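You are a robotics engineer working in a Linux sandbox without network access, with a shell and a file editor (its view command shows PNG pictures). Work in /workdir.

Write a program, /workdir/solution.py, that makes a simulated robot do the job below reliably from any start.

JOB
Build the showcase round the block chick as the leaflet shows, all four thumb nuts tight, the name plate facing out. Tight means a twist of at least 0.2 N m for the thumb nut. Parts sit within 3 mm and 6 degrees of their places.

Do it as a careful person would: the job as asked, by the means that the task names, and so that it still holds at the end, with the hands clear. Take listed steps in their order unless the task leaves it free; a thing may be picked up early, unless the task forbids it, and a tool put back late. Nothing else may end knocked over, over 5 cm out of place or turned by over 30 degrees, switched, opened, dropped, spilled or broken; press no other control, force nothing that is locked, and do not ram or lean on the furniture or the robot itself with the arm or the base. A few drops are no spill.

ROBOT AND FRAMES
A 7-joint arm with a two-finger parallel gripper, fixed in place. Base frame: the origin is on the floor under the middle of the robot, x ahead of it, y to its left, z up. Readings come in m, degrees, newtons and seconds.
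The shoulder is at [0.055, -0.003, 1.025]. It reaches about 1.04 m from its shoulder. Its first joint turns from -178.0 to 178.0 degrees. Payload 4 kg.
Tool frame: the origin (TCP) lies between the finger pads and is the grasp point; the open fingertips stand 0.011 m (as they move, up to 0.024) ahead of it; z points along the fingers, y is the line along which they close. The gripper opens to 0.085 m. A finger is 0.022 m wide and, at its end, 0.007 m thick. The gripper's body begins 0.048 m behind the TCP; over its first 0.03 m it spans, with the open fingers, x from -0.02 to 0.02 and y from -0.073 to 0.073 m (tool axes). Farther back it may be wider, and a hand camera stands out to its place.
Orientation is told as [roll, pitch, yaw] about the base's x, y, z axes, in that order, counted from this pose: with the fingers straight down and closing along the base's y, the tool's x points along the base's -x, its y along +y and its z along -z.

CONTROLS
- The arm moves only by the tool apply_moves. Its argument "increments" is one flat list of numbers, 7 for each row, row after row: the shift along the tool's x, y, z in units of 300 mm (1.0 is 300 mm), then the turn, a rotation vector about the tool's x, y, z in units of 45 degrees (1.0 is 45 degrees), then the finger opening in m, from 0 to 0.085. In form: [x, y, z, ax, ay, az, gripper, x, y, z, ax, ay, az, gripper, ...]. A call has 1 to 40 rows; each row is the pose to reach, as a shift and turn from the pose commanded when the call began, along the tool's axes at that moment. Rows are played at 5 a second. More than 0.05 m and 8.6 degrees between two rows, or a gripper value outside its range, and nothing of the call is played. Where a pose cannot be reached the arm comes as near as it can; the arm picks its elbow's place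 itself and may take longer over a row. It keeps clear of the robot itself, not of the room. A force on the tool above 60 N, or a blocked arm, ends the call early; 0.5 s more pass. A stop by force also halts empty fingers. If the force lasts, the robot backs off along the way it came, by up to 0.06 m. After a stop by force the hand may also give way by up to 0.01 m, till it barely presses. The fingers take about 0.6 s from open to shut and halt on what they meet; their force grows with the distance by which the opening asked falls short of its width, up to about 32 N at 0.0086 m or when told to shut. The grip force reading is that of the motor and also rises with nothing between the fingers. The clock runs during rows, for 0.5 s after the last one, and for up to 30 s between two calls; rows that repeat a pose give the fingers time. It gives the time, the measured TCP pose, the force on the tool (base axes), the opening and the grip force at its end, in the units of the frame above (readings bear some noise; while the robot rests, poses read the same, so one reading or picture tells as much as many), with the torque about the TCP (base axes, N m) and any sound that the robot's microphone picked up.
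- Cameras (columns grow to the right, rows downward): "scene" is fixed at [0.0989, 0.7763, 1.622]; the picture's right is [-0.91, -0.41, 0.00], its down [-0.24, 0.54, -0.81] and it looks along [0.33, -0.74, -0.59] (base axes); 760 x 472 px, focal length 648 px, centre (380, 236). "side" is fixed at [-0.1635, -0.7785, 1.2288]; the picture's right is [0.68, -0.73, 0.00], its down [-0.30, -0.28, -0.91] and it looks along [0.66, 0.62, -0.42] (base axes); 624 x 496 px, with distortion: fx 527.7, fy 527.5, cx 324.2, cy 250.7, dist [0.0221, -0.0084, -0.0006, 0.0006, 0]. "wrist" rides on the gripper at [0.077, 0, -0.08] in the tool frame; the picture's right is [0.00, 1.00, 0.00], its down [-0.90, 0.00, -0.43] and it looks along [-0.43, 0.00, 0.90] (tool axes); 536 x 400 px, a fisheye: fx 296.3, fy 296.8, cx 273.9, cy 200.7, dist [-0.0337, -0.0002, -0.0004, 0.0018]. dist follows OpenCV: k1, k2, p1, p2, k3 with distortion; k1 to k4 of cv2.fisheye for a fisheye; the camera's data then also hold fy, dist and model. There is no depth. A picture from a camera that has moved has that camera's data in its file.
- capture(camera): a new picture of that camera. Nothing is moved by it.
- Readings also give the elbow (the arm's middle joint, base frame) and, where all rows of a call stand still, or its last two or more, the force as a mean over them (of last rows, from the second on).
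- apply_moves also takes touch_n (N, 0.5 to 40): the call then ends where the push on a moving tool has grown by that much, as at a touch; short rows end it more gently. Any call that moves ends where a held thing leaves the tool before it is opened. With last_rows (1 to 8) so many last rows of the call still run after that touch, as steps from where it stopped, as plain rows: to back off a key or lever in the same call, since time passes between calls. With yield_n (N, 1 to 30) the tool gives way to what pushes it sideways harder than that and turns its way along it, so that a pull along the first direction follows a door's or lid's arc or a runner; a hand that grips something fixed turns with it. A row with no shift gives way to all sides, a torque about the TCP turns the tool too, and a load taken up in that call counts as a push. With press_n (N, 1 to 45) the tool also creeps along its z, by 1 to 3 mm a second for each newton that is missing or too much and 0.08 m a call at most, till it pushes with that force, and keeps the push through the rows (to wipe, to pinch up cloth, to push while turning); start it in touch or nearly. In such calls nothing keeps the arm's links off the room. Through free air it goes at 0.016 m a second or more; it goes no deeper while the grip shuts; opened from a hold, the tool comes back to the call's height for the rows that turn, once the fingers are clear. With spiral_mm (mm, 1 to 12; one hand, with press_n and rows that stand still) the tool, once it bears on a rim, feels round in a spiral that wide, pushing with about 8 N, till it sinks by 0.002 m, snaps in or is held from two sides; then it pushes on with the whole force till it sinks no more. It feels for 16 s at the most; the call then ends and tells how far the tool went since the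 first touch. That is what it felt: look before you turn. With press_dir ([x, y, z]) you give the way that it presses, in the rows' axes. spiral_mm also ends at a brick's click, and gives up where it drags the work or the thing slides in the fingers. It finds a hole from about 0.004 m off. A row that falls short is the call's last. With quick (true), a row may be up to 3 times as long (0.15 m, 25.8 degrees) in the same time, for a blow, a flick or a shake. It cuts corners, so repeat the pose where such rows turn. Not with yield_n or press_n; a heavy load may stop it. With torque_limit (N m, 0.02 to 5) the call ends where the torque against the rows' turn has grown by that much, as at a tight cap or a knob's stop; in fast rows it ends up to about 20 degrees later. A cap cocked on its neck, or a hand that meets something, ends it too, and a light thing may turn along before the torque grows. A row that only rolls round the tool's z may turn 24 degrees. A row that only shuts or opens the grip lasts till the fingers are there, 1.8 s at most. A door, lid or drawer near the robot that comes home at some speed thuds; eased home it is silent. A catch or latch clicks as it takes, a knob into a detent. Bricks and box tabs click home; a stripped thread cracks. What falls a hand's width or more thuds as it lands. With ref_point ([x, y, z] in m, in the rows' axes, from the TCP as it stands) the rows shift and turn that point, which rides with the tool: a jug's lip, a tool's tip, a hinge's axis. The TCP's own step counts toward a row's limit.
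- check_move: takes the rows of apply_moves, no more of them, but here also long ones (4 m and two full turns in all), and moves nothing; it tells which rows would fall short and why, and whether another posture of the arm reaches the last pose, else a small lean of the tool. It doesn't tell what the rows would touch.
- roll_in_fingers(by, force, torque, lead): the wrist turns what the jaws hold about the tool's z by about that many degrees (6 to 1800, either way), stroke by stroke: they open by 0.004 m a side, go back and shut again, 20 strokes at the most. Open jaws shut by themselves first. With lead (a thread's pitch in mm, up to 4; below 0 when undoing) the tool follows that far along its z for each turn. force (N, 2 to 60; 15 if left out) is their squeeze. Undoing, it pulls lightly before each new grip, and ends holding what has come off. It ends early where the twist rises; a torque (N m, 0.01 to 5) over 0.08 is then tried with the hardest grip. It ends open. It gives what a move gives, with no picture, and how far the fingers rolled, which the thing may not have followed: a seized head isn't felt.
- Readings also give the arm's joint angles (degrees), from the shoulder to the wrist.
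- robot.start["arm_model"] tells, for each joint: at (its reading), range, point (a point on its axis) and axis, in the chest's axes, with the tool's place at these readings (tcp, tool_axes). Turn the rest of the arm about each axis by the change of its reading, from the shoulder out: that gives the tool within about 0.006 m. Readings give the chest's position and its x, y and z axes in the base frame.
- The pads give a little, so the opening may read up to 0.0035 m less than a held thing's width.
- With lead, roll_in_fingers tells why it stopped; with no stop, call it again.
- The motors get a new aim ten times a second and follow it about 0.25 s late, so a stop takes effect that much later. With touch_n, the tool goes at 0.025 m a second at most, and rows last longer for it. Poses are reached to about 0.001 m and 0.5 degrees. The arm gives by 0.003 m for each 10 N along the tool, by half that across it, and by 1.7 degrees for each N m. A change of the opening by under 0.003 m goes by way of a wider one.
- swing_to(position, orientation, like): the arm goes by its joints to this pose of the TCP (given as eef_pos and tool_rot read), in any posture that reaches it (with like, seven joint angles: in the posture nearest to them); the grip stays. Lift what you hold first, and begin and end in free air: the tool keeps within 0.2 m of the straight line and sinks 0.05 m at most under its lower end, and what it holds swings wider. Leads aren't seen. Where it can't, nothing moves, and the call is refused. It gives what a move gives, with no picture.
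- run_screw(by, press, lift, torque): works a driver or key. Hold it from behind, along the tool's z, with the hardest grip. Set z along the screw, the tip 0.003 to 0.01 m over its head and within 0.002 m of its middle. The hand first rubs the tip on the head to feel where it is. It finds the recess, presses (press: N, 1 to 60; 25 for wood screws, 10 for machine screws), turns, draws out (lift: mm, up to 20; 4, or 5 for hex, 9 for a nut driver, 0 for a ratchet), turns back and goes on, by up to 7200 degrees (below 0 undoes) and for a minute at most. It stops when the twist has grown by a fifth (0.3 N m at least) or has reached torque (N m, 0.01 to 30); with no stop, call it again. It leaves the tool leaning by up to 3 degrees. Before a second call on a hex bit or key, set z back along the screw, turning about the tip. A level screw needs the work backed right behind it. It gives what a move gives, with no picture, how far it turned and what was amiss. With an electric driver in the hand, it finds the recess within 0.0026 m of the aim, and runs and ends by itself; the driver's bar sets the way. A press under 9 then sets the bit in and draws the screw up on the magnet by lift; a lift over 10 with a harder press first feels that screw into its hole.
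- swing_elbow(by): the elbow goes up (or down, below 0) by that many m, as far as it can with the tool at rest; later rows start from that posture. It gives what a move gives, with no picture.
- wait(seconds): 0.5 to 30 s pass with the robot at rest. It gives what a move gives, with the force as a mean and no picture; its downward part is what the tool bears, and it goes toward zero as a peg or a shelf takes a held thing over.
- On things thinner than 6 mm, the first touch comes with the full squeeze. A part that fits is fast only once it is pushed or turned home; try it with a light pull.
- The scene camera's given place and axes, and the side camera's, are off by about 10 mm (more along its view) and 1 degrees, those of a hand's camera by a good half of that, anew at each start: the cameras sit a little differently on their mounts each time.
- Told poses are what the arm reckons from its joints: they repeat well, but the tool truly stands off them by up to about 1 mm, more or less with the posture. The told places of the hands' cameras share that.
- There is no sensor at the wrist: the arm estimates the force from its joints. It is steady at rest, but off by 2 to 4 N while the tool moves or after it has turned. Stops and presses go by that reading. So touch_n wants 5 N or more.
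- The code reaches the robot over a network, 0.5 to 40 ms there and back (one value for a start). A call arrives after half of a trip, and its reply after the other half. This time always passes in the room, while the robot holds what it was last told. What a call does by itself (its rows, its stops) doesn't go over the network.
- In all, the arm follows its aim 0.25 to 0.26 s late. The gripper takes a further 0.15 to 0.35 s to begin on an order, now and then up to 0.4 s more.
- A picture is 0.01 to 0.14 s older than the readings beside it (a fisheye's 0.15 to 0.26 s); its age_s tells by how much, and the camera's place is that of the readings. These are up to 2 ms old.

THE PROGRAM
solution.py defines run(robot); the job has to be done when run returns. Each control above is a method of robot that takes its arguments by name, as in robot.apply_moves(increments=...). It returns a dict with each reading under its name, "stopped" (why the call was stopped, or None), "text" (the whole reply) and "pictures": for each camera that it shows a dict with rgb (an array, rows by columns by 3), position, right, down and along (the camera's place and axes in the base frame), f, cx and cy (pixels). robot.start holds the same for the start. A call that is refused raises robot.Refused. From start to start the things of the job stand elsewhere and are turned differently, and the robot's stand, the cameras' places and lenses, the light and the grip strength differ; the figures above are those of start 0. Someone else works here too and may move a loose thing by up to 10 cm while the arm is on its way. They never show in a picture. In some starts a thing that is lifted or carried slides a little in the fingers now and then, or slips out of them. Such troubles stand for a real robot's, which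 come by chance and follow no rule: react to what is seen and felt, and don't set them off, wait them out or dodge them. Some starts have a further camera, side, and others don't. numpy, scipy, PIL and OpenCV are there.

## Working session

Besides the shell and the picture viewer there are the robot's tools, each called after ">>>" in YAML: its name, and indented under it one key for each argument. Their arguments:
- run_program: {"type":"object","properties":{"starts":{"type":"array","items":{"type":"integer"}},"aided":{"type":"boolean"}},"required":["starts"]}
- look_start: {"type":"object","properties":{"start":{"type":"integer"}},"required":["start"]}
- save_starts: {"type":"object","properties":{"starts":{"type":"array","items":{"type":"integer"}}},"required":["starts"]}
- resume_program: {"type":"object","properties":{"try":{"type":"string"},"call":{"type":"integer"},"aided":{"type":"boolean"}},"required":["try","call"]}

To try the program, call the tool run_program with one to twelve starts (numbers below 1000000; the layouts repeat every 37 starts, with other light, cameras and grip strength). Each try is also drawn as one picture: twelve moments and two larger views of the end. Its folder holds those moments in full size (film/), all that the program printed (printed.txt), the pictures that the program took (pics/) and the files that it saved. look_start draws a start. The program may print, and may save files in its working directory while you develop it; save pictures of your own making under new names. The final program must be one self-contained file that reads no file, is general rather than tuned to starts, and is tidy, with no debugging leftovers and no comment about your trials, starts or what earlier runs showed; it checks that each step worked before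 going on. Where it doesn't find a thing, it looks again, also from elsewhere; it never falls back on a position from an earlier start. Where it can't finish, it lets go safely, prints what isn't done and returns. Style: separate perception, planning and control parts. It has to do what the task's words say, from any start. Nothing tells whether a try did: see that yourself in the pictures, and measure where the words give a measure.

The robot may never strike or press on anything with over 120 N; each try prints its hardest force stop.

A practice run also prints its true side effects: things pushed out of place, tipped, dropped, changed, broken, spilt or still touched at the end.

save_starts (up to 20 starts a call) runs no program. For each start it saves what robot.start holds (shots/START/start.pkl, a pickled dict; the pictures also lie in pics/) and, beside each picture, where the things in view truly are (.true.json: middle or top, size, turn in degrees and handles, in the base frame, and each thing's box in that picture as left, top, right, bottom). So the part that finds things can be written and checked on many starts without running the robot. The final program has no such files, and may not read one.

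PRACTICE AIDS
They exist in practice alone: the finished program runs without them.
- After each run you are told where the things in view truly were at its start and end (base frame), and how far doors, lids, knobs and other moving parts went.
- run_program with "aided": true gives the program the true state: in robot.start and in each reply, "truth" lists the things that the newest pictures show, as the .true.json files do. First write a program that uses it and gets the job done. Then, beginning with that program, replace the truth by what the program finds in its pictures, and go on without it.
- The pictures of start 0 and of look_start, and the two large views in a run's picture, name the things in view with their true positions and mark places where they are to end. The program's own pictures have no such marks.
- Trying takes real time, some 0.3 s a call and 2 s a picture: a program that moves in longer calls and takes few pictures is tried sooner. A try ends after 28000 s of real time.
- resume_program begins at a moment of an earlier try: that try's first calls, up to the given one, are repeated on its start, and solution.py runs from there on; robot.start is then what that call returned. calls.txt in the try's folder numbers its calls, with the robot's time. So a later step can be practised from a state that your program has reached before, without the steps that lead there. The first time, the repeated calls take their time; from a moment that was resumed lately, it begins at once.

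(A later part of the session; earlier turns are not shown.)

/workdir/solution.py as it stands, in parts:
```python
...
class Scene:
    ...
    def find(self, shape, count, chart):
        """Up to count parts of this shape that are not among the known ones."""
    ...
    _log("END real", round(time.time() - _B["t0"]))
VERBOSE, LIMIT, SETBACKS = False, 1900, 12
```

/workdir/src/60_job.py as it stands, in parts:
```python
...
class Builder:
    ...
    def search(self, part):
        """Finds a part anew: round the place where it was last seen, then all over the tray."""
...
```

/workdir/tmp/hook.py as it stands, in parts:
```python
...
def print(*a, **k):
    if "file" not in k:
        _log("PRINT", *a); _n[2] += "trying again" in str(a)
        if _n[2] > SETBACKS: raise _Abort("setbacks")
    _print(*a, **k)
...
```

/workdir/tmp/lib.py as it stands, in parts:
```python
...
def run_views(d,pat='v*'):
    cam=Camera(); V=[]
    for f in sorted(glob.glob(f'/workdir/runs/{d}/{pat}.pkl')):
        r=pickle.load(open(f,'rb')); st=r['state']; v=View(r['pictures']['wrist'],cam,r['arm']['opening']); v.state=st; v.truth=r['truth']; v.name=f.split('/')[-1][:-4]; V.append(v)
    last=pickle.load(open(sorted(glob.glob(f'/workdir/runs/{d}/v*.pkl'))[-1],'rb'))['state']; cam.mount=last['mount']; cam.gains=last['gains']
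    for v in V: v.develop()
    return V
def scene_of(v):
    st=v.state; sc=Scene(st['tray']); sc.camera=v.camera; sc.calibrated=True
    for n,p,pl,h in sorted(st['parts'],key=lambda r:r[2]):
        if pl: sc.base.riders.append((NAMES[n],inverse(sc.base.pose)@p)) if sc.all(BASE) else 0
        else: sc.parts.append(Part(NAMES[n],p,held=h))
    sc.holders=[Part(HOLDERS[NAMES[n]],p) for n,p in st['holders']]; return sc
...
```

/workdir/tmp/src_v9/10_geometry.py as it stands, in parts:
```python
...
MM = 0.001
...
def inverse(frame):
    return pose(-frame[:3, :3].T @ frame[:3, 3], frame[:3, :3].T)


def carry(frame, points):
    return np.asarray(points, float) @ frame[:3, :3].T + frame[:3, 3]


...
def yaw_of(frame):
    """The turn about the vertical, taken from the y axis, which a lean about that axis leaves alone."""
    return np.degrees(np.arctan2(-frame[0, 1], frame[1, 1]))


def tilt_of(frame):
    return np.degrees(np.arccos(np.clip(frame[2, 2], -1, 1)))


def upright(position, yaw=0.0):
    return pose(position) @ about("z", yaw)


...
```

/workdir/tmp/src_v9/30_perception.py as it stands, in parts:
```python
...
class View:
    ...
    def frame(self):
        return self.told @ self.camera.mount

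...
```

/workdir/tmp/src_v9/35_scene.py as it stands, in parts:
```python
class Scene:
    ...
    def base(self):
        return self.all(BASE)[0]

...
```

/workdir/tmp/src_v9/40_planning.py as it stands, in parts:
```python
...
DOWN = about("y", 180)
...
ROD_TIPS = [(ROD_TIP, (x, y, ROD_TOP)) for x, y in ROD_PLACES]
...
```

View /workdir/tmp/m.png

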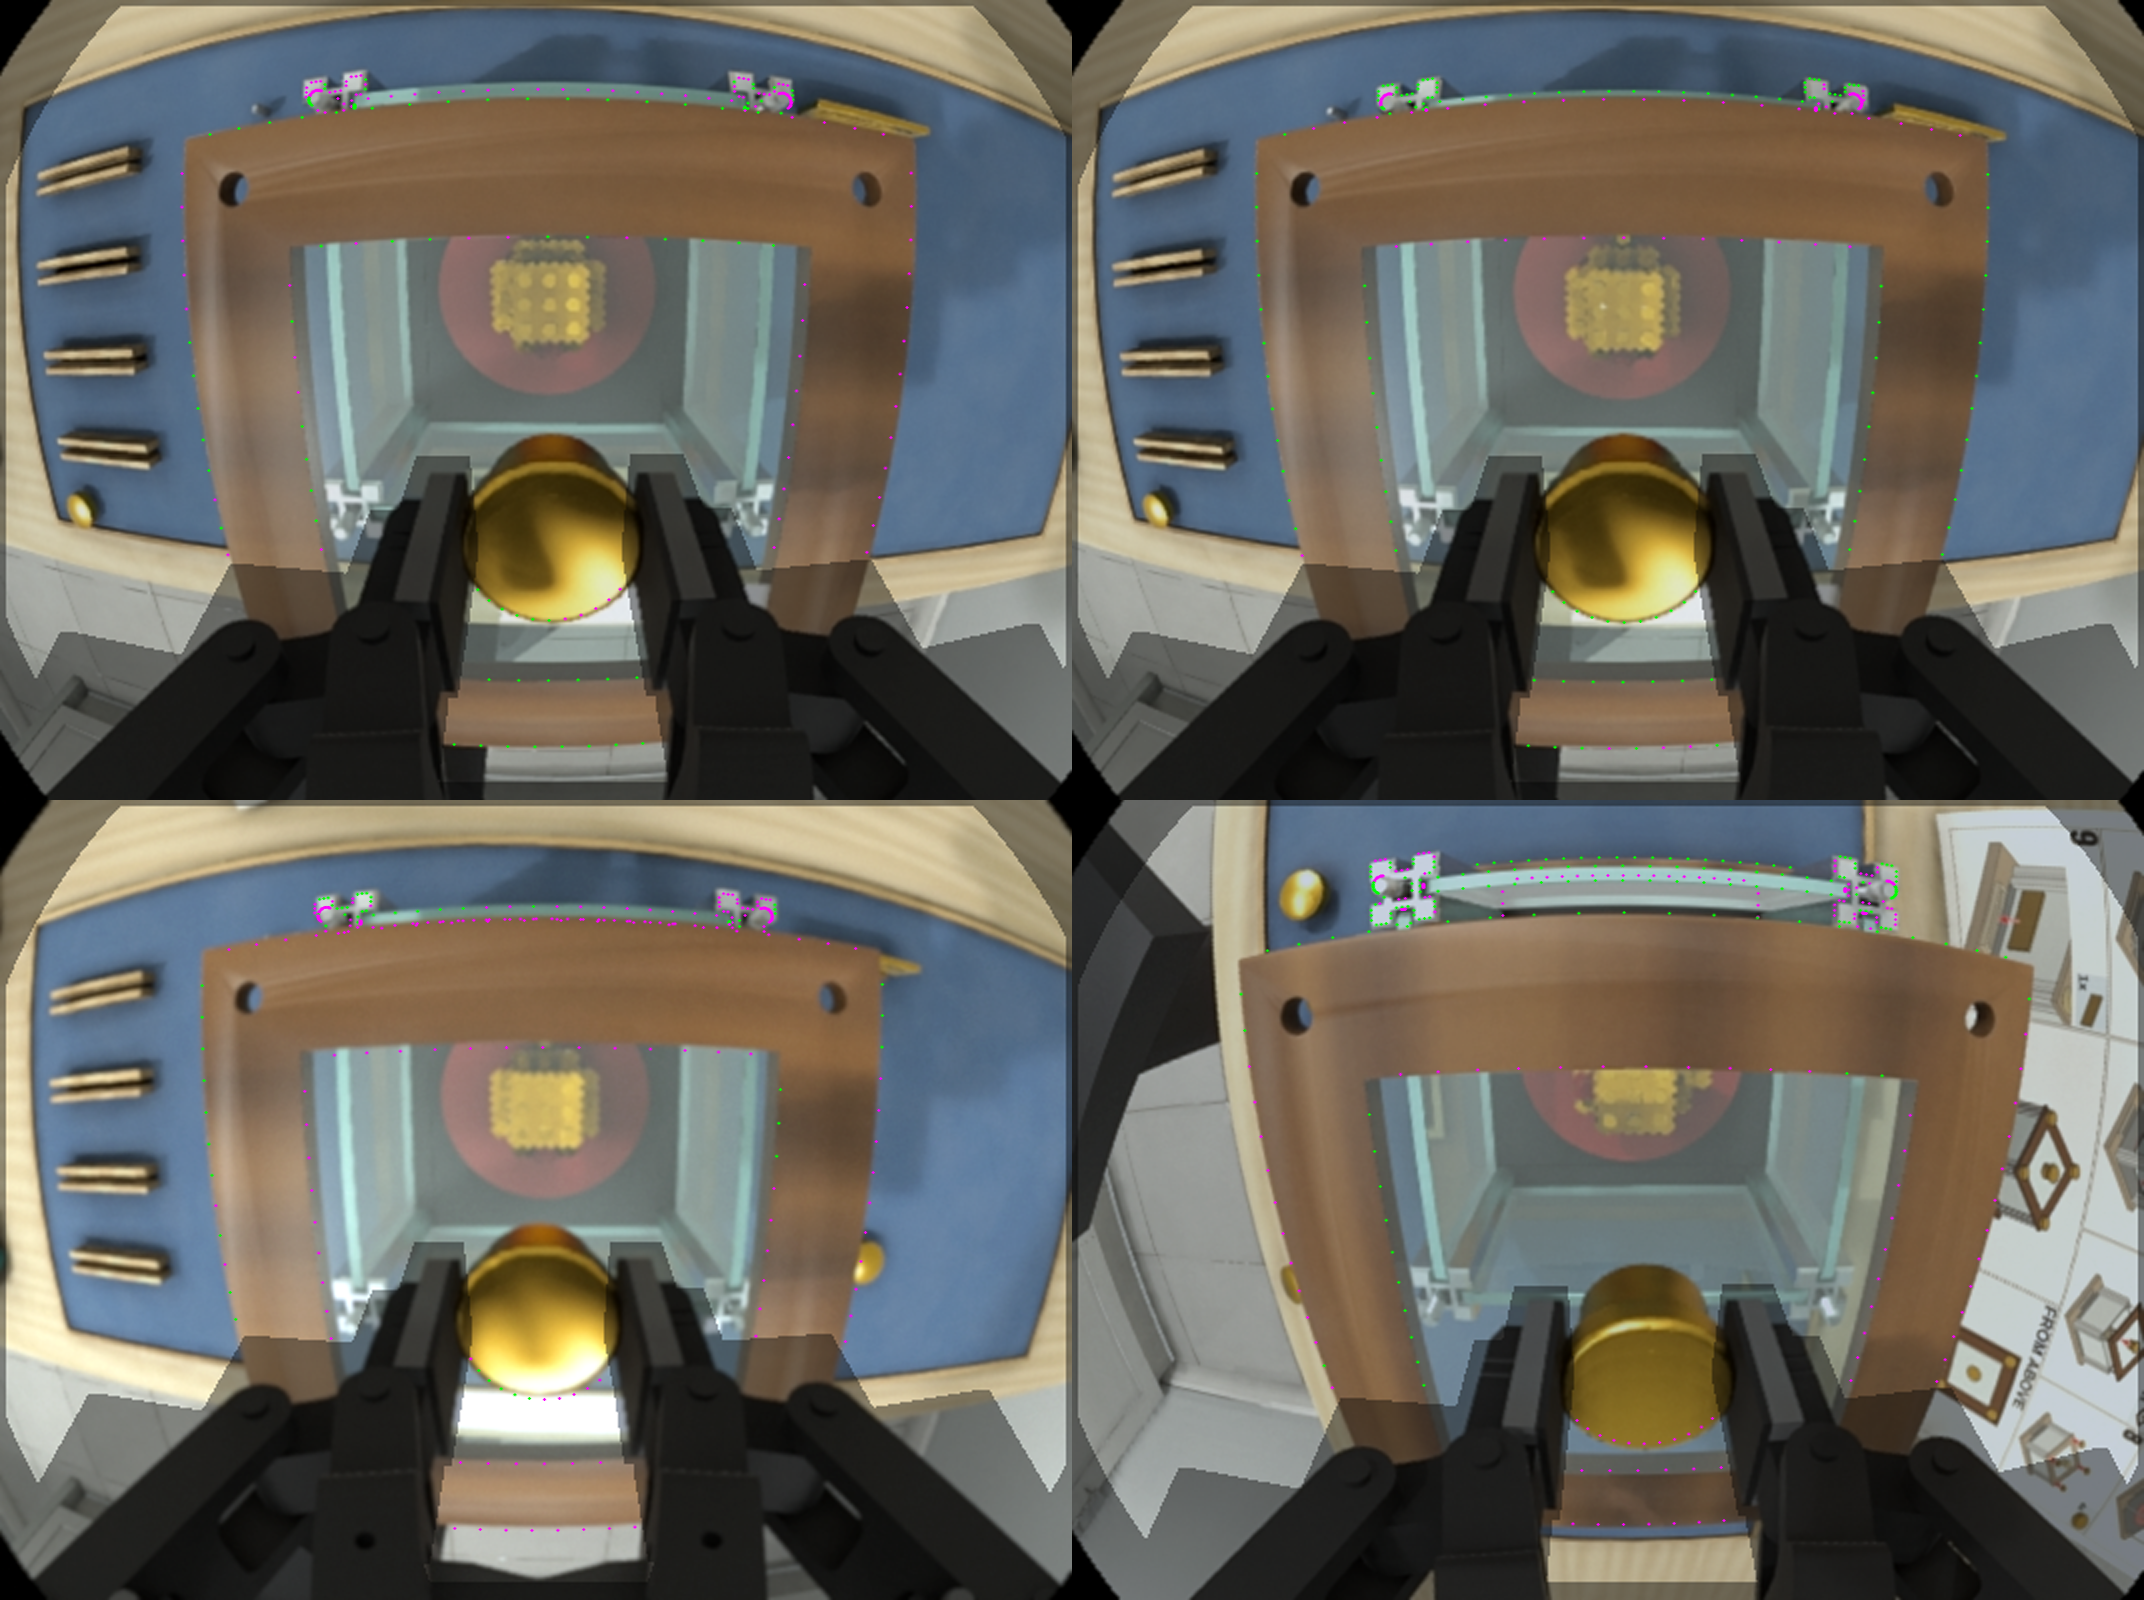

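```bash
cd /workdir && cat src/50_control.py && awk '/MOUNT nut/{n++} n==1' runs/030_start201/log.txt | cut -c1-200 | head -60
```

```text
# ======================================================================== control

SWING_HEIGHT = 0.13  # over the usual height of travel, as the hand strays in a swing


class Setback(Exception):
    """A step went wrong in a way that another try may mend."""


class Slip(Setback):
    """The part has left the fingers."""


class OutOfReach(Setback):
    """The arm doesn't get to a pose."""


class Arm:
    """The robot's controls in terms of poses. It knows the part that it holds, and notices when that is gone."""

    def __init__(self, robot):
        self.robot, self.grip = robot, WIDEST
        self.part, self.held_width = None, 0
        self.in_hand = self.taken_as = np.eye(4)  # the part's pose in the tool frame, now and when it was taken
        self.take(robot.start)

    def take(self, reply, aim=None):
        self.reply, self.opening = reply, reply["opening"]
        self.tool = pose(reply["eef_pos"], Rotation.from_euler("xyz", reply["tool_rot"], degrees=True).as_matrix()) @ DOWN
        arrived = aim is not None and not reply["stopped"] and distance(aim, self.tool) < 2.5 * MM
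        self.command = blend(aim, self.tool, 0.5) if arrived else self.tool
        if self.part:
            before, self.part.pose = self.part.pose, self.tool @ self.in_hand
            if self.opening < max(self.held_width - 3 * MM, self.held_width / 2):
                self.part.pose = blend(before, self.part.pose, 0.25)
                self.let_be()
                raise Slip("it slipped out of the fingers")

    @property
    def load(self):
        return load_of(self.part.shape, inverse(self.in_hand)) if self.part else NOTHING

    @property
    def roll(self):
        roll, joint = roll_of(self.tool), self.reply["joint angles"][6]
        return roll - 360 * np.sign(roll) if abs(roll) > 120 and roll * joint < 0 else roll

    def send(self, rows, aim, **options):
        """Plays rows of a shift, a turn and an opening; False if something stopped them."""
        increments = [float(value) for shift, turn, grip in rows for value in (*np.divide(shift, 0.3), *np.divide(turn, 45), grip)]
        self.take(self.robot.apply_moves(increments=increments, **options), aim)
        return not self.reply["stopped"]

    def play(self, poses, **options):
        """Goes through the poses; False if something stopped it."""
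        while poses:
            poses = [place for start, goal in zip([self.command, *poses], poses) for place in steps(start, goal, 0.049, 8.5)]
            turns = [turn_between(self.command, place) for place in poses[:40]]
            count = next((k for k, turn in enumerate(turns) if k and np.linalg.norm(turn) > 170), len(turns))
            rows = [(carry(inverse(self.command), place[:3, 3]), turn, self.grip) for place, turn in zip(poses[:count], turns)]
            if not self.send(rows, poses[count - 1], **options):
                return False
            poses = poses[count:]
        return True

    def line(self, start, goal, length):
        foot = foot_of(self.load)
        return [reaching(place, foot) for place in steps(start, goal, length, 4)]

    def move(self, goal, length=0.02):
        """A short straight move through free air."""
        rows = self.line(self.command, goal, length)
        if not self.play(rows + rows[-1:]):
            raise Setback("the hand was stopped")

    def feel(self, goal, length, force):
        """A straight move that ends at a touch; False if it did."""
        return self.play(self.line(self.command, goal, length), touch_n=force)

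    def travel(self, room, goal, grip=None):
        """Goes over everything to the goal, first drawing a held part gently up."""
        self.grip = self.grip if grip is None else grip
        start, rows = self.command, []
        if self.part and room.over(start, self.load)[2, 3] > start[2, 3] + 0.03:
            rows = self.line(start, raised(start, 0.03), 0.01)
            start = rows[-1]
        if not self.play(rows + room.route(start, self.roll, goal, self.load) + [goal]):
            raise Setback("the hand was stopped on its way")
        wrist_flipped = abs(self.reply["joint angles"][4]) > 110 and tilt_of(goal @ DOWN) < 35
        if wrist_flipped or not self.is_at(goal):
            self.swing(room, goal)
        if not self.is_at(goal):
            raise OutOfReach("the arm doesn't get there")

    def is_at(self, goal):
        return distance(self.tool, goal) < 5 * MM and np.linalg.norm(turn_between(self.tool, goal)) < 3

    def swing(self, room, goal):
        """Goes to a goal by way of the arm's usual posture, if there is a way."""
        start, over = (reaching(raised(room.over(tool, self.load), SWING_HEIGHT), foot_of(self.load)) for tool in (self.tool, goal))
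        self.move(start)
        angles = Rotation.from_matrix((over @ DOWN)[:3, :3]).as_euler("xyz", degrees=True)
        usual = [float(azimuth_of(over)), 30, 0, 90, 0, 60, float(np.clip(roll_of(over), -170, 170))]
        with suppress(self.robot.Refused):
            self.take(self.robot.swing_to(position=over[:3, 3].tolist(), orientation=angles.tolist(), like=usual))
            self.move(room.over(goal, self.load))
            self.move(goal)

        self.grip = opening
        self.send([((0, 0, 0), (0, 0, 0), opening)], self.command)

    def spin(self, angle, sink=0.0, regrip=None, **options):
        """Rolls about the tool's own axis; with regrip, the fingers open that wide for it, and then shut again."""
        count = int(np.ceil(abs(angle) / 23))
        rows = [((0, 0, sink), (0, 0, angle * k / count), regrip or self.grip) for k in range(count + 1)]
        if regrip:
            rows = [((0, 0, 0), (0, 0, 0), regrip), *rows, (*rows[-1][:2], self.grip)]
        return self.send(rows if sink or regrip else rows[1:], backed(self.command, -sink) @ about("z", angle), **options)

    def twist(self, angle, slack, torque):
        """Grips anew, as hard as it can, and rolls slowly; True if it met that torque."""
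        self.grip = 0.0
        self.send([((0, 0, 0), (0, 0, 0), opening) for opening in (slack, self.grip)], self.command)
        rows = [((0, 0, 0), (0, 0, each), self.grip) for each in np.arange(2, angle + 1, 2)]
        self.send(rows, self.command @ about("z", angle), torque_limit=torque)
        return "torque" in (self.reply["stopped"] or "")

    def seek(self):
        """Presses the held part down while feeling round for the opening."""
        self.send([((0, 0, 0), (0, 0, 0), self.grip)] * 2, None, press_n=9, spiral_mm=3, press_dir=(-self.command[2, :3]).tolist())

    def hold(self, part, in_hand):
        self.part, self.in_hand, self.held_width = part, in_hand, min(self.opening, GRIPS[part.shape].width)
        self.taken_as, part.pose, part.held, part.fallen = in_hand, self.tool @ in_hand, True, False

    def look_at_load(self, view):
        """Notes how the picture shows the held part to sit; False if it can't be made out."""
        place = see_in_hand(self.part, view, self.tool)
        if place is not None:
            self.part.pose, self.in_hand = place, inverse(self.tool) @ place
        return place is not None

    def load_has_turned(self, view, others):
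        place = see_in_hand(self.part, view, self.tool, others)
        return place is not None and np.linalg.norm(turn_between(self.part.pose, place)[:2]) > 4

    def let_be(self):
        if self.part:
            self.part.held, self.part = False, None

    def release(self, opening):
        """Opens, and draws the fingers back."""
        self.let_be()
        self.set_grip(opening)
        self.move(backed(self.command, STAND_OFF))

    def look(self, camera):
        return View(self.robot.capture(camera="wrist")["pictures"]["wrist"], camera, self.opening)
 357.8 c213 MOUNT nut cpu 34 real 813
 357.8 c213 RELOCATE nut
 357.8 c213 GRASP nut lean 0 at [ 0.   7.  26.4] open 44
 362.3 c215   v69 confirm nut True q0.68/41 d [-0.3 -1.5 -0. ] 
 367.5 c218    held 26.7 g38.7
 367.5 c218 SET DOWN
 373.0 c220   v70 hand nut q0.97/35 n1 tool d[ 0.  -0.2 -0. ] r[-0.1 -0.  -0. ] 
 373.0 c220    hover [593.   77.9 747.5] y-105.1 t0.0 tool tilt 0 J [ 28  49  36  84 -32  57   1]
 376.6 c221    sink to -1.5: 0.0
 379.0 c223 GRASP nut lean 0 at [ 0.   0.  26.4] open 44
 381.8 c225   v71 confirm nut True q0.86/37 d [ 0.   1.8 -0. ] 
 386.9 c228    held 26.4 g39.0
 393.6 c230   v72 hand nut q0.91/33 n1 tool d[1.3 0.  0.3] r[ 0.1 -0.1  0. ] 
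 393.6 c230   v72 confirm base True q0.70/79 d [-0.5  1.  -0. ] 
 393.6 c230   v72 sight rod tip q0.82/17 [-0.1 -0.7  0. ] 
 396.8 c232    sink to -2.0: -0.3
 396.8 c232    lower True nut 
 407.9 c237   v73 confirm base True q0.84/189 d [ 0.6 -0.   0. ] 
 407.9 c237   v73 sight nut q0.84/38 [-0.1 -0.1 -0. ] 
 511.6 c259    > apply 18 {} [638.4 261.9 898.9] [ -0.1   0.1 -69.4] F [-1.   0.3  0.5] Tz -0.03 o26.7 g38.9 J [-19  52  16  77  78] e1.28 row 3: the torque grew by the amount asked; the commanded po 
 514.4 c261    > apply 6 {} [638.5 261.8 899. ] [ -0.1   0.1 -69.8] F [0.4 0.1 0.6] Tz -0.27 o26.7 g38.4 J [-19  52  16  77  78] e1.28 row 2: the torque grew by the amount asked; the commanded po  
 516.8 c263    > apply 6 {} [638.5 261.7 899.1] [ -0.1   0.1 -70.1] F [ 0.   0.2 -0.1] Tz 0.08 o26.7 g38.6 J [-19  52  16  77  78] e1.28 row 2: the torque grew by the amount asked; the commanded po  
 519.0 c265    > apply 6 {} [638.5 261.7 899. ] [ -0.1   0.1 -70.6] F [ 0.4  0.  -0.1] Tz -0.22 o26.7 g39.1 J [-19  52  15  77  77] e1.28 row 2: the torque grew by the amount asked; the commanded po  
 521.4 c267    > apply 6 {} [638.5 261.7 899. ] [  0.    0.2 -71.5] F [-1.3  0.8  0. ] Tz -0.15 o26.7 g38.3 J [-19  52  15  77  76] e1.28 row 2: the torque grew by the amount asked; the commanded po  
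 522.2 c267    tight True
```

```bash
cd /workdir && for d in runs/030_start2*; do echo "$(basename $d): tight $(grep ' tight' $d/log.txt | awk '{print substr($NF,1,1)}' | tr -d '\n')  lower-fails: $(grep 'lower False' $d/log.txt | awk '{print $5}' | sort | uniq -c | tr -s ' \n' ' ') $(grep END $d/log.txt | cut -c12-)"; done
```

```text
030_start200: tight TTTT  lower-fails:  2 lid   END real 2350
030_start201: tight TTTT  lower-fails:  1 nut 1 post   END real 2399
030_start202: tight TTTT  lower-fails:  3 post   END real 2259
030_start203: tight TTTT  lower-fails:   END real 2318
030_start204: tight TTTT  lower-fails:  2 nut 1 post   END real 2406
030_start205: tight TTTT  lower-fails:  1 lid 4 post   END real 2315
030_start206: tight TTTT  lower-fails:  1 post   END real 2144
030_start207: tight TTTT  lower-fails:   END real 2270
030_start208: tight TTTT  lower-fails:  2 nut 2 post   END real 2302
030_start209: tight TTTT  lower-fails:  1 chick   END real 2331
030_start210: tight p  lower-fails:  80 lid 5 post   END real 2280
030_start211: tight TTTT  lower-fails:  1 chick 4 post   END real 2458
```

```bash
cd /workdir && python3 - <<'E'
import glob,re
for d in sorted(glob.glob('runs/030_start2*')):
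    out=[];cur=[]
    for l in open(d+'/log.txt'):
        if 'MOUNT' in l: cur=[]
        m=re.search(r'> apply (\d+) .*Tz (\S+) o(\S+) g(\S+).*row (\d+): the torque',l)
        if m: cur.append(f"{m[5]}/{m[1]}")
        if ' tight ' in l and 'Not in' not in l: out.append(' '.join(cur)); cur=[]; 
        if m: g=m[4]
    print(d[-3:],'g',g,' | '.join(out))
E
cat tmp/x_tight.py | head -40
```

```text
200 g 26.8 11/18 2/6 2/6 2/6 3/6 | 2/6 2/6 3/6 2/6 | 5/18 2/6 2/6 2/6 2/6 | 3/6 2/6 3/6 3/6
201 g 39.0 3/18 2/6 2/6 2/6 2/6 | 3/6 2/6 2/6 2/6 | 18/18 2/6 3/6 2/6 2/6 | 2/6 6/6 2/6 3/6
202 g 38.7 2/6 2/6 2/6 2/6 | 15/18 2/6 2/6 2/6 2/6 | 2/6 2/6 2/6 2/6 | 3/18 2/6 2/6 2/6 3/6
203 g 24.9 3/6 2/6 3/6 2/6 | 6/18 2/6 2/6 2/6 2/6 | 15/18 2/6 2/6 2/6 2/6 | 2/6 2/6 2/6 2/6
204 g 27.1 2/6 3/6 2/6 2/6 | 3/6 2/6 2/6 2/6 | 4/6 2/6 2/6 3/6 | 2/6 2/6 3/6 3/6
205 g 32.5 18/18 2/6 2/6 2/6 2/6 | 6/18 2/6 3/6 3/6 2/6 | 18/18 2/6 2/6 2/6 2/6 | 2/6 3/6 2/6 2/6
206 g 29.4 12/18 2/6 2/6 2/6 2/6 | 14/18 2/6 5/6 2/6 2/6 | 14/18 3/6 3/6 2/6 2/6 | 9/18 2/6 2/6 2/6 3/6
207 g 34.4 3/18 2/6 3/6 2/6 2/6 | 3/18 2/6 2/6 2/6 2/6 | 9/18 2/6 2/6 2/6 2/6 | 8/18 2/6 2/6 2/6 3/6
208 g 27.4 2/6 2/6 2/6 2/6 | 3/6 3/6 2/6 2/6 | 2/6 2/6 2/6 5/6 | 3/6 3/6 3/6 3/6
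209 g 31.8 5/6 2/6 2/6 2/6 | 3/6 4/6 3/6 2/6 | 11/18 2/6 2/6 2/6 3/6 | 4/6 2/6 3/6 3/6
210 g 31.8 
211 g 42.5 12/18 2/6 2/6 2/6 3/6 | 3/18 2/6 2/6 2/6 2/6 | 3/18 2/6 2/6 2/6 2/6 | 3/18 3/6 3/6 2/6 2/6

def run(robot):
    arm = Arm(robot)
    def nut():
        r = robot.capture(camera="wrist"); T = r.get("truth") or []; T = T["things"] if isinstance(T, dict) else T
        return [t["yaw"] for t in T if "nut" in t["name"] and t["centre"][2] > 0.85]
    OPEN = 0.0344
    def probes(n, limit):
        out = []
        for k in range(n):
            arm.send([((0, 0, 0), (0, 0, 0), OPEN), ((0, 0, 0), (0, 0, 0), 0.0)], arm.command); y = arm.reply["tool_rot"][2]; t = arm.reply["wrist_torque"][2]
            free = arm.send([((0, 0, 0), (0, 0, 2 * j), 0.0) for j in range(1, 7)], arm.command @ about("z", 12), torque_limit=limit)
            out.append(f"{'-' if free else 'STOP'}{wrap(y - arm.reply['tool_rot'][2]):.0f}/{arm.reply['wrist_torque'][2] - t:.2f}")
        _print(arm.reply["time_s"], "limit", limit, "J7", arm.reply["joint angles"][6], " ".join(out), nut())
    def back(to):
        arm.set_grip(OPEN); arm.spin(arm.roll - to)
    back(70); probes(12, 0.2)
    back(110); arm.set_grip(0.0214); arm.spin(220, torque_limit=0.9); _print("light", nut())
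    back(70); probes(12, 0.2)
    back(70); probes(12, 0.25)
```

```bash
cd /workdir && for s in 200 203 204 205 206 208 210; do echo "=== $s"; grep -n -B7 -A7 "trying again" runs/030_start$s/log.txt | grep -v "doesn't go in" | cut -c1-175 | head -32; done 2>&1 | awk '/=== 210/{n=1} n{c++} c<18'
```

```text
=== 200
176- 355.5 c203   v65 confirm base True q0.64/595 d [0.1 0.5 0. ] 
177- 355.5 c203   v65 sight pane q1.00/42 [-0.1  0.6  0. ] 
178- 355.5 c203 MOUNT pane cpu 39 real 732
179- 355.5 c203 GRASP pane lean 0 at [ 0.  -0.  90.9] open 22
180- 359.6 c205   v66 confirm pane True q1.00/52 d [-0.4 -0.  -0. ] 
181- 364.5 c208    held 4.0 g23.1
182- 368.6 c210   v67 hand pane q1.00/60 n10 tool d[ 0.8  0.  16.1] r[-0.2 -1.  -0. ] 
183: 368.6 c210 PRINT pane: it has slid in the fingers; trying again
184- 368.6 c210 MOUNT pane cpu 39 real 751
185- 368.6 c210 REGRIP
186- 368.6 c211    > apply 11 {} [584.4  70.5 900.3] [ -0.1  -1.3 -44.8] F [-0.4 -0.4 -2. ] Tz -0.13 o4.0 g23.5 J [ 23  83 -15  62 139] e1.36   
187- 371.5 c212   v68 hand pane q1.00/60 n1 tool d[-0.1 -0.1 -0.2] r[-0.   0.   0.1] 
188- 371.5 c212    hover [585.   69.  748.9] y135.0 t0.0 tool tilt 1 J [ 22  38  23  83 -15  62 139]
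189- 371.5 c213    > apply 30 {'touch': 12} [585.2  71.2 856.4] [  0.2  -0.8 -44.8] F [1.  1.4 1.8] Tz 0.09 o4.0 g23.5 J [ 21  86 -16  55 140] e1.34 row 18: touch; the command
190- 375.8 c214    > apply 16 {'touch': 12} [584.3  69.8 856.2] [ -0.1  -1.  -45.3] F [-0.7  0.2  0.2] Tz 0.03 o4.0 g23.7 J [ 21  86 -15  56 139] e1.34 row 4: touch; the comma
=== 203
176- 348.2 c197   v64 hand pane q1.00/22 n10 tool d[-0.   0.  -0.7] r[ 0. -1.  0.] 
177- 348.2 c197    lower True pane 
178- 351.1 c200   v65 confirm base True q0.59/621 d [0.8 1.4 0. ] 
179- 351.1 c200   v65 sight pane q1.00/42 [-1.5 -0.9  0. ] 
180- 351.1 c200 MOUNT lid cpu 35 real 730
181- 351.1 c200 GRASP lid lean 0 at [-0.   0.  37.8] open 51
182- 354.2 c202   v66 confirm lid False q0.51/133 d [ 0.   1.9 -0. ] 
183: 354.2 c202 PRINT lid: it doesn't lie as it did; trying again
184- 354.2 c202 SEARCH lid [ 534.7 -406.5  747.4] y-90.1 t0.0
185- 360.5 c208 FOUND False lid [ 534.4 -405.   747.4] y-90.0 t0.0 lid 
186- 360.5 c208 MOUNT lid cpu 36 real 744
187- 360.5 c208 GRASP lid lean 0 at [ 0.   0.  37.8] open 51
188- 363.1 c210   v70 confirm lid False q0.40/132 d [-0.2  0.3 -0. ] 
189- 368.2 c213    held 33.6 g24.5
190- 372.0 c215   v71 hand lid q0.93/106 n1 tool d[ 0.9  0.3 -0.2] r[-0.  -0.1 -0. ] 
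--
222- 540.1 c271    > apply 6 {} [ 581. -170.  901.] [   0.1    0.1 -147.5] F [ 0.2 -0.9  2.5] Tz -0.2 o26.9 g24.7 J [-21  77  15  65  40] e1.34 row 2: the torque grew by the a
223- 542.5 c273    > apply 6 {} [ 581.  -170.   901.1] [   0.1    0.2 -148.2] F [0.  0.1 0.4] Tz -0.13 o26.9 g25.5 J [-21  77  15  65  39] e1.34 row 3: the torque grew by the 
224- 548.6 c277    > apply 6 {} [ 581.3 -169.8  901.2] [   0.     0.2 -160.6] F [ 0.3  1.3 -0.6] Tz -0.02 o26.9 g24.4 J [-18  77  12  64  28] e1.34 row 2: the torque grew by t
225- 549.5 c277    tight True
226- 552.2 c279 MOUNT nut cpu 38 real 1238
227- 552.2 c279 GRASP nut lean 0 at [ 0.  -0.  26.4] open 44
228- 557.9 c281   v79 confirm nut True q0.97/38 d [ 1.   1.7 -0. ] 
229: 565.2 c286 PRINT nut: the fingers didn't shut on it; trying again
230- 565.2 c286 SEARCH nut [ 357.4 -142.4  747.4] y-90.0 t0.0
231- 578.4 c298 FOUND False nut [380.4 -50.8 747.4] y-90.0 t0.0 nut 
232- 578.4 c298 MOUNT nut cpu 40 real 1275
233- 578.4 c298 RELOCATE nut
234- 578.4 c298 GRASP nut lean 10 at [ 1.7 -6.4 28. ] open 44
235- 588.9 c301   v86 confirm nut True q0.97/40 d [ 0.9 -0.4 -0. ] 
236- 594.2 c304    held 26.9 g24.9
=== 204
50- 132.3 c67   v21 confirm base True q0.61/183 d [-0.8  0.8  0. ] 
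51- 132.3 c67   v21 sight bearing q0.83/59 [ 0.2 -0.4  0. ] 
52- 132.3 c67 MOUNT turntable cpu 31 real 251
53- 132.3 c67 GRASP turntable lean 0 at [ 0.   0.  29.4] open 64
54- 136.2 c69   v22 confirm turntable True q0.81/78 d [-1.  1. -0.] 
55- 137.2 c71    > apply 10 {'touch': 8} [634.9  25.9 784.2] [  -0.3   -0.1 -150. ] F [-0.4  0.   3.4] Tz 0.09 o64.4 g0.5 J [ 16  77 -16  53  39] e1.28 row 10: touch; the comm
56- 140.1 c72    > apply 2 {'touch': 8} [635.2  26.7 784.6] [  -0.1   -0.1 -150.3] F [-0.9  0.7  0.9] Tz -0.07 o64.4 g0.3 J [ 16  77 -15  53  38] e1.28 row 2: touch; the comma
57: 142.6 c73 PRINT turntable: something is in the fingers' way; trying again
58- 142.6 c73 SEARCH turntable [635.4  26.6 749.6] y-45.1 t0.0
59- 148.8 c79 FOUND False turntable [632.4  59.6 749.6] y-45.1 t0.0 turntable 
60- 148.8 c79 MOUNT turntable cpu 32 real 279
61- 148.8 c79 GRASP turntable lean 0 at [ 0.  -0.  29.4] open 64
62- 150.9 c81   v26 confirm turntable True q0.92/78 d [-0.1 -1.2 -0. ] 
63- 156.1 c84    held 46.0 g26.2
64- 160.0 c86   v27 hand turntable q0.86/59 n8 tool d[-0.3 -0.  -0. ] r[ 0.  -0.1  0. ] 
=== 205
258- 669.1 c320    > apply 6 {} [471.2 435.5 900.6] [ -0.1   0.1 -55.8] F [ 0.2  0.2 -0.2] Tz -0.09 o26.2 g33.3 J [-28  63  22  73  64] e1.30 row 3: the torque grew by the amo
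259- 671.5 c322    > apply 6 {} [471.2 435.5 900.7] [ -0.1   0.  -56.6] F [0.9 0.  0. ] Tz -0.09 o26.2 g33.2 J [-28  63  22  73  64] e1.30 row 3: the torque grew by the amount
260- 674.1 c324    > apply 6 {} [471.1 435.6 900.7] [  0.    0.  -57.5] F [-1.  -1.3  0.9] Tz -0.1 o26.2 g32.7 J [-27  63  21  73  63] e1.30 row 2: the torque grew by the amou
261- 675.0 c324    tight True
262- 677.4 c326 MOUNT nut cpu 39 real 1604
263- 677.4 c326 GRASP nut lean 0 at [-0.  -0.  26.4] open 44
264- 681.3 c328   v79 confirm nut True q0.95/39 d [ 1.3  0.2 -0. ] 
265: 688.4 c333 PRINT nut: the fingers didn't shut on it; trying again
266- 688.4 c333 SEARCH nut [322.7 242.6 747.7] y-45.1 t0.0
267- 700.5 c345 FOUND False nut [266.4 306.1 747.7] y-45.1 t0.0 nut 
268- 700.5 c345 MOUNT nut cpu 41 real 1638
269- 700.5 c345 GRASP nut lean 0 at [-0.   0.  26.4] open 44
270- 703.7 c347   v86 confirm nut True q0.97/37 d [-0.6 -0.8  0. ] 
271- 708.9 c350    held 26.9 g32.8
272- 714.3 c352   v87 hand nut q0.97/32 n1 tool d[-1.2 -0.3  0.1] r[ 0.1 -0.  -0. ] 
--
282- 836.6 c387    > apply 6 {} [472.8 242.9 900. ] [  0.    0.1 -95.3] F [0.1 0.9 0.5] Tz -0.08 o26.9 g32.7 J [-39  92  26  60  32] e1.36 row 2: the torque grew by the amount
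283- 839.0 c389    > apply 6 {} [472.8 243.  900.1] [  0.    0.1 -95.3] F [-0.7  0.4  0.5] Tz -0.04 o26.9 g33.0 J [-39  92  26  60  32] e1.36 row 2: the torque grew by the amo
284- 839.7 c389    tight True
285- 842.4 c391 MOUNT nut cpu 41 real 1925
286- 842.4 c391 RELOCATE nut
287- 842.4 c391 GRASP nut lean 0 at [-0.   0.  31.6] open 44
288- 846.5 c393   v89 confirm nut False q0.85/40 d [ 8.2 -3.6  0. ] 
289: 846.5 c393 PRINT nut: it doesn't lie as it did; trying again
290- 846.5 c393 SEARCH nut [ 84.3 458.4 742.5] y-49.0 t12.7
291- 852.7 c399 FOUND False nut [ 90.8 459.5 750.9] y-44.6 t18.2 nut 
292- 852.7 c399 MOUNT nut cpu 43 real 1939
293- 852.7 c399 RELOCATE nut
294- 852.7 c399 GRASP nut lean 0 at [ 0.   0.  31.6] open 44
295- 856.1 c401   v93 confirm nut True q0.75/40 d [-0.2 -1.  -0. ] 
296- 860.4 c404    held 26.9 g33.1
=== 206
127- 258.5 c149   v46 confirm base True q0.76/341 d [ 0.2  0.2 -0. ] 
128- 258.5 c149   v46 sight post q0.69/55 [0.2 0.4 0. ] 
129- 258.5 c149 MOUNT pane cpu 32 real 535
130- 258.5 c149 GRASP pane lean 0 at [ 0.  -0.  90.9] open 22
131- 261.4 c151   v47 confirm pane True q0.94/52 d [ 3.2 -1.7  0. ] 
132- 265.8 c154    held 4.1 g25.3
133- 270.1 c156   v48 hand pane q0.98/58 n10 tool d[-0.2 -0.1 12.4] r[ 0.4 -0.7 -0.1] 
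134: 270.1 c156 PRINT pane: it has slid in the fingers; trying again
135- 270.1 c156 MOUNT pane cpu 32 real 554
136- 270.1 c156 REGRIP
137- 270.1 c157    > apply 13 {} [403.5 178.2 898.6] [  0.3  -0.5 -44.7] F [ 0.5  1.  -0.6] Tz 0.0 o4.1 g24.9 J [  9 111  -4  48 112] e1.42   
138- 273.3 c158   v49 hand pane q0.89/57 n10 tool d[-0.6 -0.2 10.5] r[ 0.3 -1.7 -0.3] 
139- 273.3 c159    > apply 7 {} [400.7 181.5 908.5] [  0.6  -2.6 -44.8] F [0.  0.  0.2] Tz -0.02 o4.1 g25.7 J [  9 111  -1  48 108] e1.42   
140- 275.3 c160   v50 hand pane q0.89/57 n1 tool d[-0.3 -0.1 -0.3] r[ 0.1  0.1 -0.2] 
141- 275.3 c160    hover [405.3 178.4 749.9] y135.0 t0.0 tool tilt 3 J [ 37  19   9 111  -1  48 108]
=== 208
21-  47.9 c22   v11 confirm base True q0.76/181 d [-0.4 -0.9  0. ] 
22-  52.3 c25    held 10.1 g26.9
23-  57.0 c28 SEARCH base [506.8 360.5 748.9] y-45.3 t0.5
24-  63.0 c34 FOUND False base [505.8 360.5 748.9] y-44.2 t0.0 base 
25-  63.0 c34 MOUNT bearing cpu 28 real 155
26-  63.0 c34 GRASP bearing lean 0 at [ 0.   0.  24.4] open 59
27-  67.9 c36   v15 confirm bearing True q0.98/64 d [-0.5  0.3  0. ] 
28:  75.4 c41 PRINT bearing: the fingers didn't shut on it; trying again
29-  75.4 c41 SEARCH bearing [505.6 126.3 748.9] y-45.2 t0.0
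30-  81.4 c47 FOUND False bearing [600.1 127.2 748.9] y-45.2 t0.0 bearing 
31-  81.4 c47 MOUNT bearing cpu 28 real 177
32-  81.4 c47 GRASP bearing lean 0 at [ 0.  -0.  24.4] open 59
33-  84.3 c49   v19 confirm bearing True q1.00/64 d [-1.2  0.4  0. ] 
34-  89.5 c52    held 41.3 g26.6
35-  93.2 c54   v20 hand bearing q0.83/47 n4 tool d[-0.4  0.3 -0.3] r[0.3 0.1 0. ] 
=== 210
29-  61.7 c32   v13 confirm base True q0.77/180 d [-0.1 -0.8  0. ] 
30-  66.1 c35    held 9.9 g41.8
31-  71.4 c38 SEARCH base [553.  342.  749.2] y-45.4 t0.4
32-  77.7 c44 FOUND False base [551.7 342.2 749.3] y-43.4 t0.0 base 
33-  77.7 c44 MOUNT bearing cpu 22 real 182
34-  77.7 c44 GRASP bearing lean 0 at [ 0.   0.  24.4] open 59
35-  83.8 c46   v17 confirm bearing True q0.94/64 d [-0.   0.9  0. ] 
36:  91.2 c51 PRINT bearing: the fingers didn't shut on it; trying again
37-  91.2 c51 SEARCH bearing [578.7 128.3 749.3] y-45.0 t0.0
38-  97.2 c57 FOUND False bearing [647.   80.9 749.3] y-45.0 t0.0 bearing 
39-  97.2 c57 MOUNT bearing cpu 23 real 205
40-  97.2 c57 GRASP bearing lean 0 at [ 0.  -0.  24.4] open 59
41-  99.3 c59   v21 confirm bearing True q1.00/64 d [-0.4  0.3  0. ] 
42- 104.4 c62    held 42.1 g41.2
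43- 108.8 c64   v22 hand bearing q0.81/48 n4 tool d[-0.4  0.5 -0.3] r[0.1 0.2 0. ] 
--
```

```bash
cd /workdir && export OMP_NUM_THREADS=1; cat > tmp/l2.py <<'E'
exec(open('tmp/lib.py').read())
for a in sys.argv[1:]:
    d,n=a.split(':'); v=run_views(d,f'v{int(n):03d}*')[0]; sc=scene_of(v)
    lid=v.state['tool']@v.state['in_hand']; eye=v.frame[:3,3]
    fr=upright(lid[:3,3],yaw_of(v.state['tool']))
    L=lambda p: carry(inverse(fr),p)*1000
    print(a,'tilt',tilt_of(v.state['tool']@DOWN),tilt_of(lid),'eye',L(eye),'tips',L(np.array([carry(sc.base.pose,np.array(at)*MM) for _,at in ROD_TIPS]))[:,[0,2]].ravel())
E
python3 tmp/l2.py 030_start210:76 030_start200:75 030_start209:76 030_start205:69; grep -h "GRASP lid" runs/0*/log.txt | awk '{print $6}' | sort | uniq -c
python3 - <<'E'
import glob,re,collections
# probes needed per insertion
C=collections.defaultdict(list)
for d in sorted(glob.glob('/workdir/runs/030_start2*')):
    n=0
    for l in open(d+'/log.txt'):
        if 'MOUNT' in l: n=0
        m=re.search(r'lower (True|False) (\w+)(.*)',l)
        if m:
            n+=1
            if m[1]=='True': C[m[2]].append((d[-3:],n,m[3].strip()[14:]))
for k,v in C.items(): print(k,len(v),[x for x in v if x[1]>1])
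E
```

```text
030_start210:76 tilt 9.900500001657807 0.14056592064654605 eye [-53.75  -0.92 124.44] tips [-98.42 -39.17 -98.98 -39.17  37.02 -39.17  37.58 -39.17]
030_start200:75 tilt 10.100489899241971 0.09845135727392623 eye [-54.    -0.26 135.43] tips [-98.89 -39.47 -99.14 -39.47  36.86 -39.47  37.11 -39.47]
030_start209:76 tilt 0.3605546206311145 0.29999817252284505 eye [-76.02  -4.38 113.72] tips [ 38.61 -40.08 -97.39 -40.08 -97.65 -40.08  38.35 -40.08]
030_start205:69 tilt 0.10000000000019954 0.0002813660242198704 eye [-73.    -0.01 122.3 ] tips [ 36.56 -38.78 -99.44 -38.78 -99.85 -38.78  36.15 -38.78]
     41 0
     19 10
bearing 12 []
turntable 12 []
chick 12 [('209', 2, ''), ('211', 2, '')]
post 48 [('201', 2, ''), ('202', 2, ''), ('202', 3, '[ 0.   1.1 -0. ]'), ('204', 2, ''), ('205', 5, '[-1.1  0.   0. ]'), ('206', 2, ''), ('208', 2, ''), ('208', 2, ''), ('210', 6, '[-1.1 -0.  -0. ]'), ('211', 5, '[-1.1 -0.  -0. ]')]
pane 48 []
lid 11 [('200', 3, '[-0.   1.1  0. ]'), ('205', 2, '')]
nut 44 [('201', 2, ''), ('204', 2, ''), ('204', 2, ''), ('208', 2, ''), ('208', 2, '')]
name 11 []
```

```bash
cd /workdir && python3 - <<'E'
import glob,re,os
for d in sorted(glob.glob('runs/0*_start*')):
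    if not os.path.exists(d+'/log.txt'): continue
    src=open(d+'/solution.py').read() if os.path.exists(d+'/solution.py') else ''
    tail=src[src.find('VERBOSE, LIMIT'):]
    if len(tail)>150: continue
    L=open(d+'/log.txt').read().split('\n'); n=0; ev=[]
    for l in L:
        if ' held ' in l: n+=1
        m=re.search(r'^ *(\S+) c\d+ PRINT (.*?): (it slipped|it has slid)',l)
        if m: ev.append(f"{m[2]}:{'OUT' if 'slipped' in m[3] else 'slid'}@{n}")
    print(d[5:],n,ev)
E
which pyflakes pylint flake8 ruff; awk 'length>130{c++} length>125{d++} length>120{e++} END{print c,d,e}' src/*.py; cat src/10_geometry.py
```

```text
010_start1 5 []
010_start13 5 []
010_start29 6 []
010_start8 7 []
011_start20 15 ['lid:OUT@14']
011_start33 15 []
011_start5 8 []
011_start8 14 ['bearing:OUT@4', 'post:OUT@10']
015_start0 11 ['pane:slid@8', 'pane:OUT@11']
015_start13 21 []
015_start20 12 ['bearing:OUT@3', 'chick:OUT@7', 'post:slid@10', 'post:OUT@12']
015_start8 21 []
019_start38 19 []
019_start39 26 ['nut:OUT@16', 'nut:slid@17', 'nut:slid@18', 'nut:slid@19', 'nut:slid@20', 'nut:slid@21']
019_start41 18 ['nut:OUT@17']
019_start42 19 []
019_start48 19 ['nut:OUT@19']
019_start51 20 []
019_start52 21 []
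019_start57 19 []
019_start61 21 ['post:OUT@10', 'nut:OUT@20']
019_start62 20 []
019_start66 0 []
019_start70 25 ['pane:OUT@11', 'pane:OUT@13', 'nut:OUT@22']
030_start200 21 ['pane:slid@14']
030_start201 22 []
030_start202 20 []
030_start203 21 []
030_start204 22 []
030_start205 19 []
030_start206 20 ['pane:slid@10']
030_start207 24 ['post:OUT@8', 'nut:OUT@18']
030_start208 19 []
030_start209 25 ['chick:OUT@6', 'post:OUT@12']
030_start210 21 []
030_start211 23 ['chick:OUT@4', 'chick:OUT@6', 'chick:slid@7']
13 37 70
"""Builds the showcase round the block chick.

Sections: geometry, models of the parts and the hand, perception, planning, control, and the job.
Poses are 4 x 4 matrices in the base frame, in metres; angles are in degrees.
"""
from contextlib import suppress
from functools import lru_cache
from itertools import chain, islice

import cv2
import numpy as np
from scipy.ndimage import gaussian_filter
from scipy.spatial import cKDTree
from scipy.spatial.transform import Rotation

MM = 0.001
UP = np.array([0.0, 0.0, 1.0])
RANDOM = np.random.default_rng(0)


# ======================================================================== geometry

def pose(position=(0, 0, 0), axes=np.eye(3)):
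    result = np.eye(4)
    result[:3, :3], result[:3, 3] = axes, position
    return result


def about(axis, angle):
    """The turn about the x, y or z axis, as a pose."""
    first, second = {"x": (1, 2), "y": (2, 0), "z": (0, 1)}[axis]
    cos, sin, result = np.cos(np.radians(angle)), np.sin(np.radians(angle)), np.eye(4)
    result[[first, first, second, second], [first, second, first, second]] = cos, -sin, sin, cos
    return result


def inverse(frame):
    return pose(-frame[:3, :3].T @ frame[:3, 3], frame[:3, :3].T)


def carry(frame, points):
    return np.asarray(points, float) @ frame[:3, :3].T + frame[:3, 3]


def shifted(frame, by):
    return pose(frame[:3, 3] + by, frame[:3, :3])


def raised(frame, by):
    return shifted(frame, by * UP)


def backed(frame, by):
    return shifted(frame, -by * frame[:3, 2])


def yaw_of(frame):
    """The turn about the vertical, taken from the y axis, which a lean about that axis leaves alone."""
    return np.degrees(np.arctan2(-frame[0, 1], frame[1, 1]))


def tilt_of(frame):
    return np.degrees(np.arccos(np.clip(frame[2, 2], -1, 1)))


def upright(position, yaw=0.0):
    return pose(position) @ about("z", yaw)


def distance(first, second):
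    return np.linalg.norm(first[:3, 3] - second[:3, 3])


def turn_between(first, second):
    """The rotation vector that takes the first pose to the second, in the axes of the first."""
    return Rotation.from_matrix(first[:3, :3].T @ second[:3, :3]).as_rotvec(degrees=True)


def blend(first, second, share):
    turn = Rotation.from_rotvec(share * turn_between(first, second), degrees=True).as_matrix()
    return pose(first[:3, 3] + share * (second[:3, 3] - first[:3, 3]), first[:3, :3] @ turn)


def pivoted(frame, turn, point):
    """The pose, turned in its own axes about a point of its own frame."""
    return frame @ pose(point) @ turn @ pose(-np.asarray(point))


def wrap(angle):
    return (angle + 180) % 360 - 180


def ramp(value, zero, one):
    return np.clip((value - zero) / (one - zero), 0, 1)which: no pyflakes in (/usr/local/sbin:/usr/local/bin:/usr/sbin:/usr/bin:/sbin:/bin)
which: no pylint in (/usr/local/sbin:/usr/local/bin:/usr/sbin:/usr/bin:/sbin:/bin)
which: no flake8 in (/usr/local/sbin:/usr/local/bin:/usr/sbin:/usr/bin:/sbin:/bin)
which: no ruff in (/usr/local/sbin:/usr/local/bin:/usr/sbin:/usr/bin:/sbin:/bin)
```

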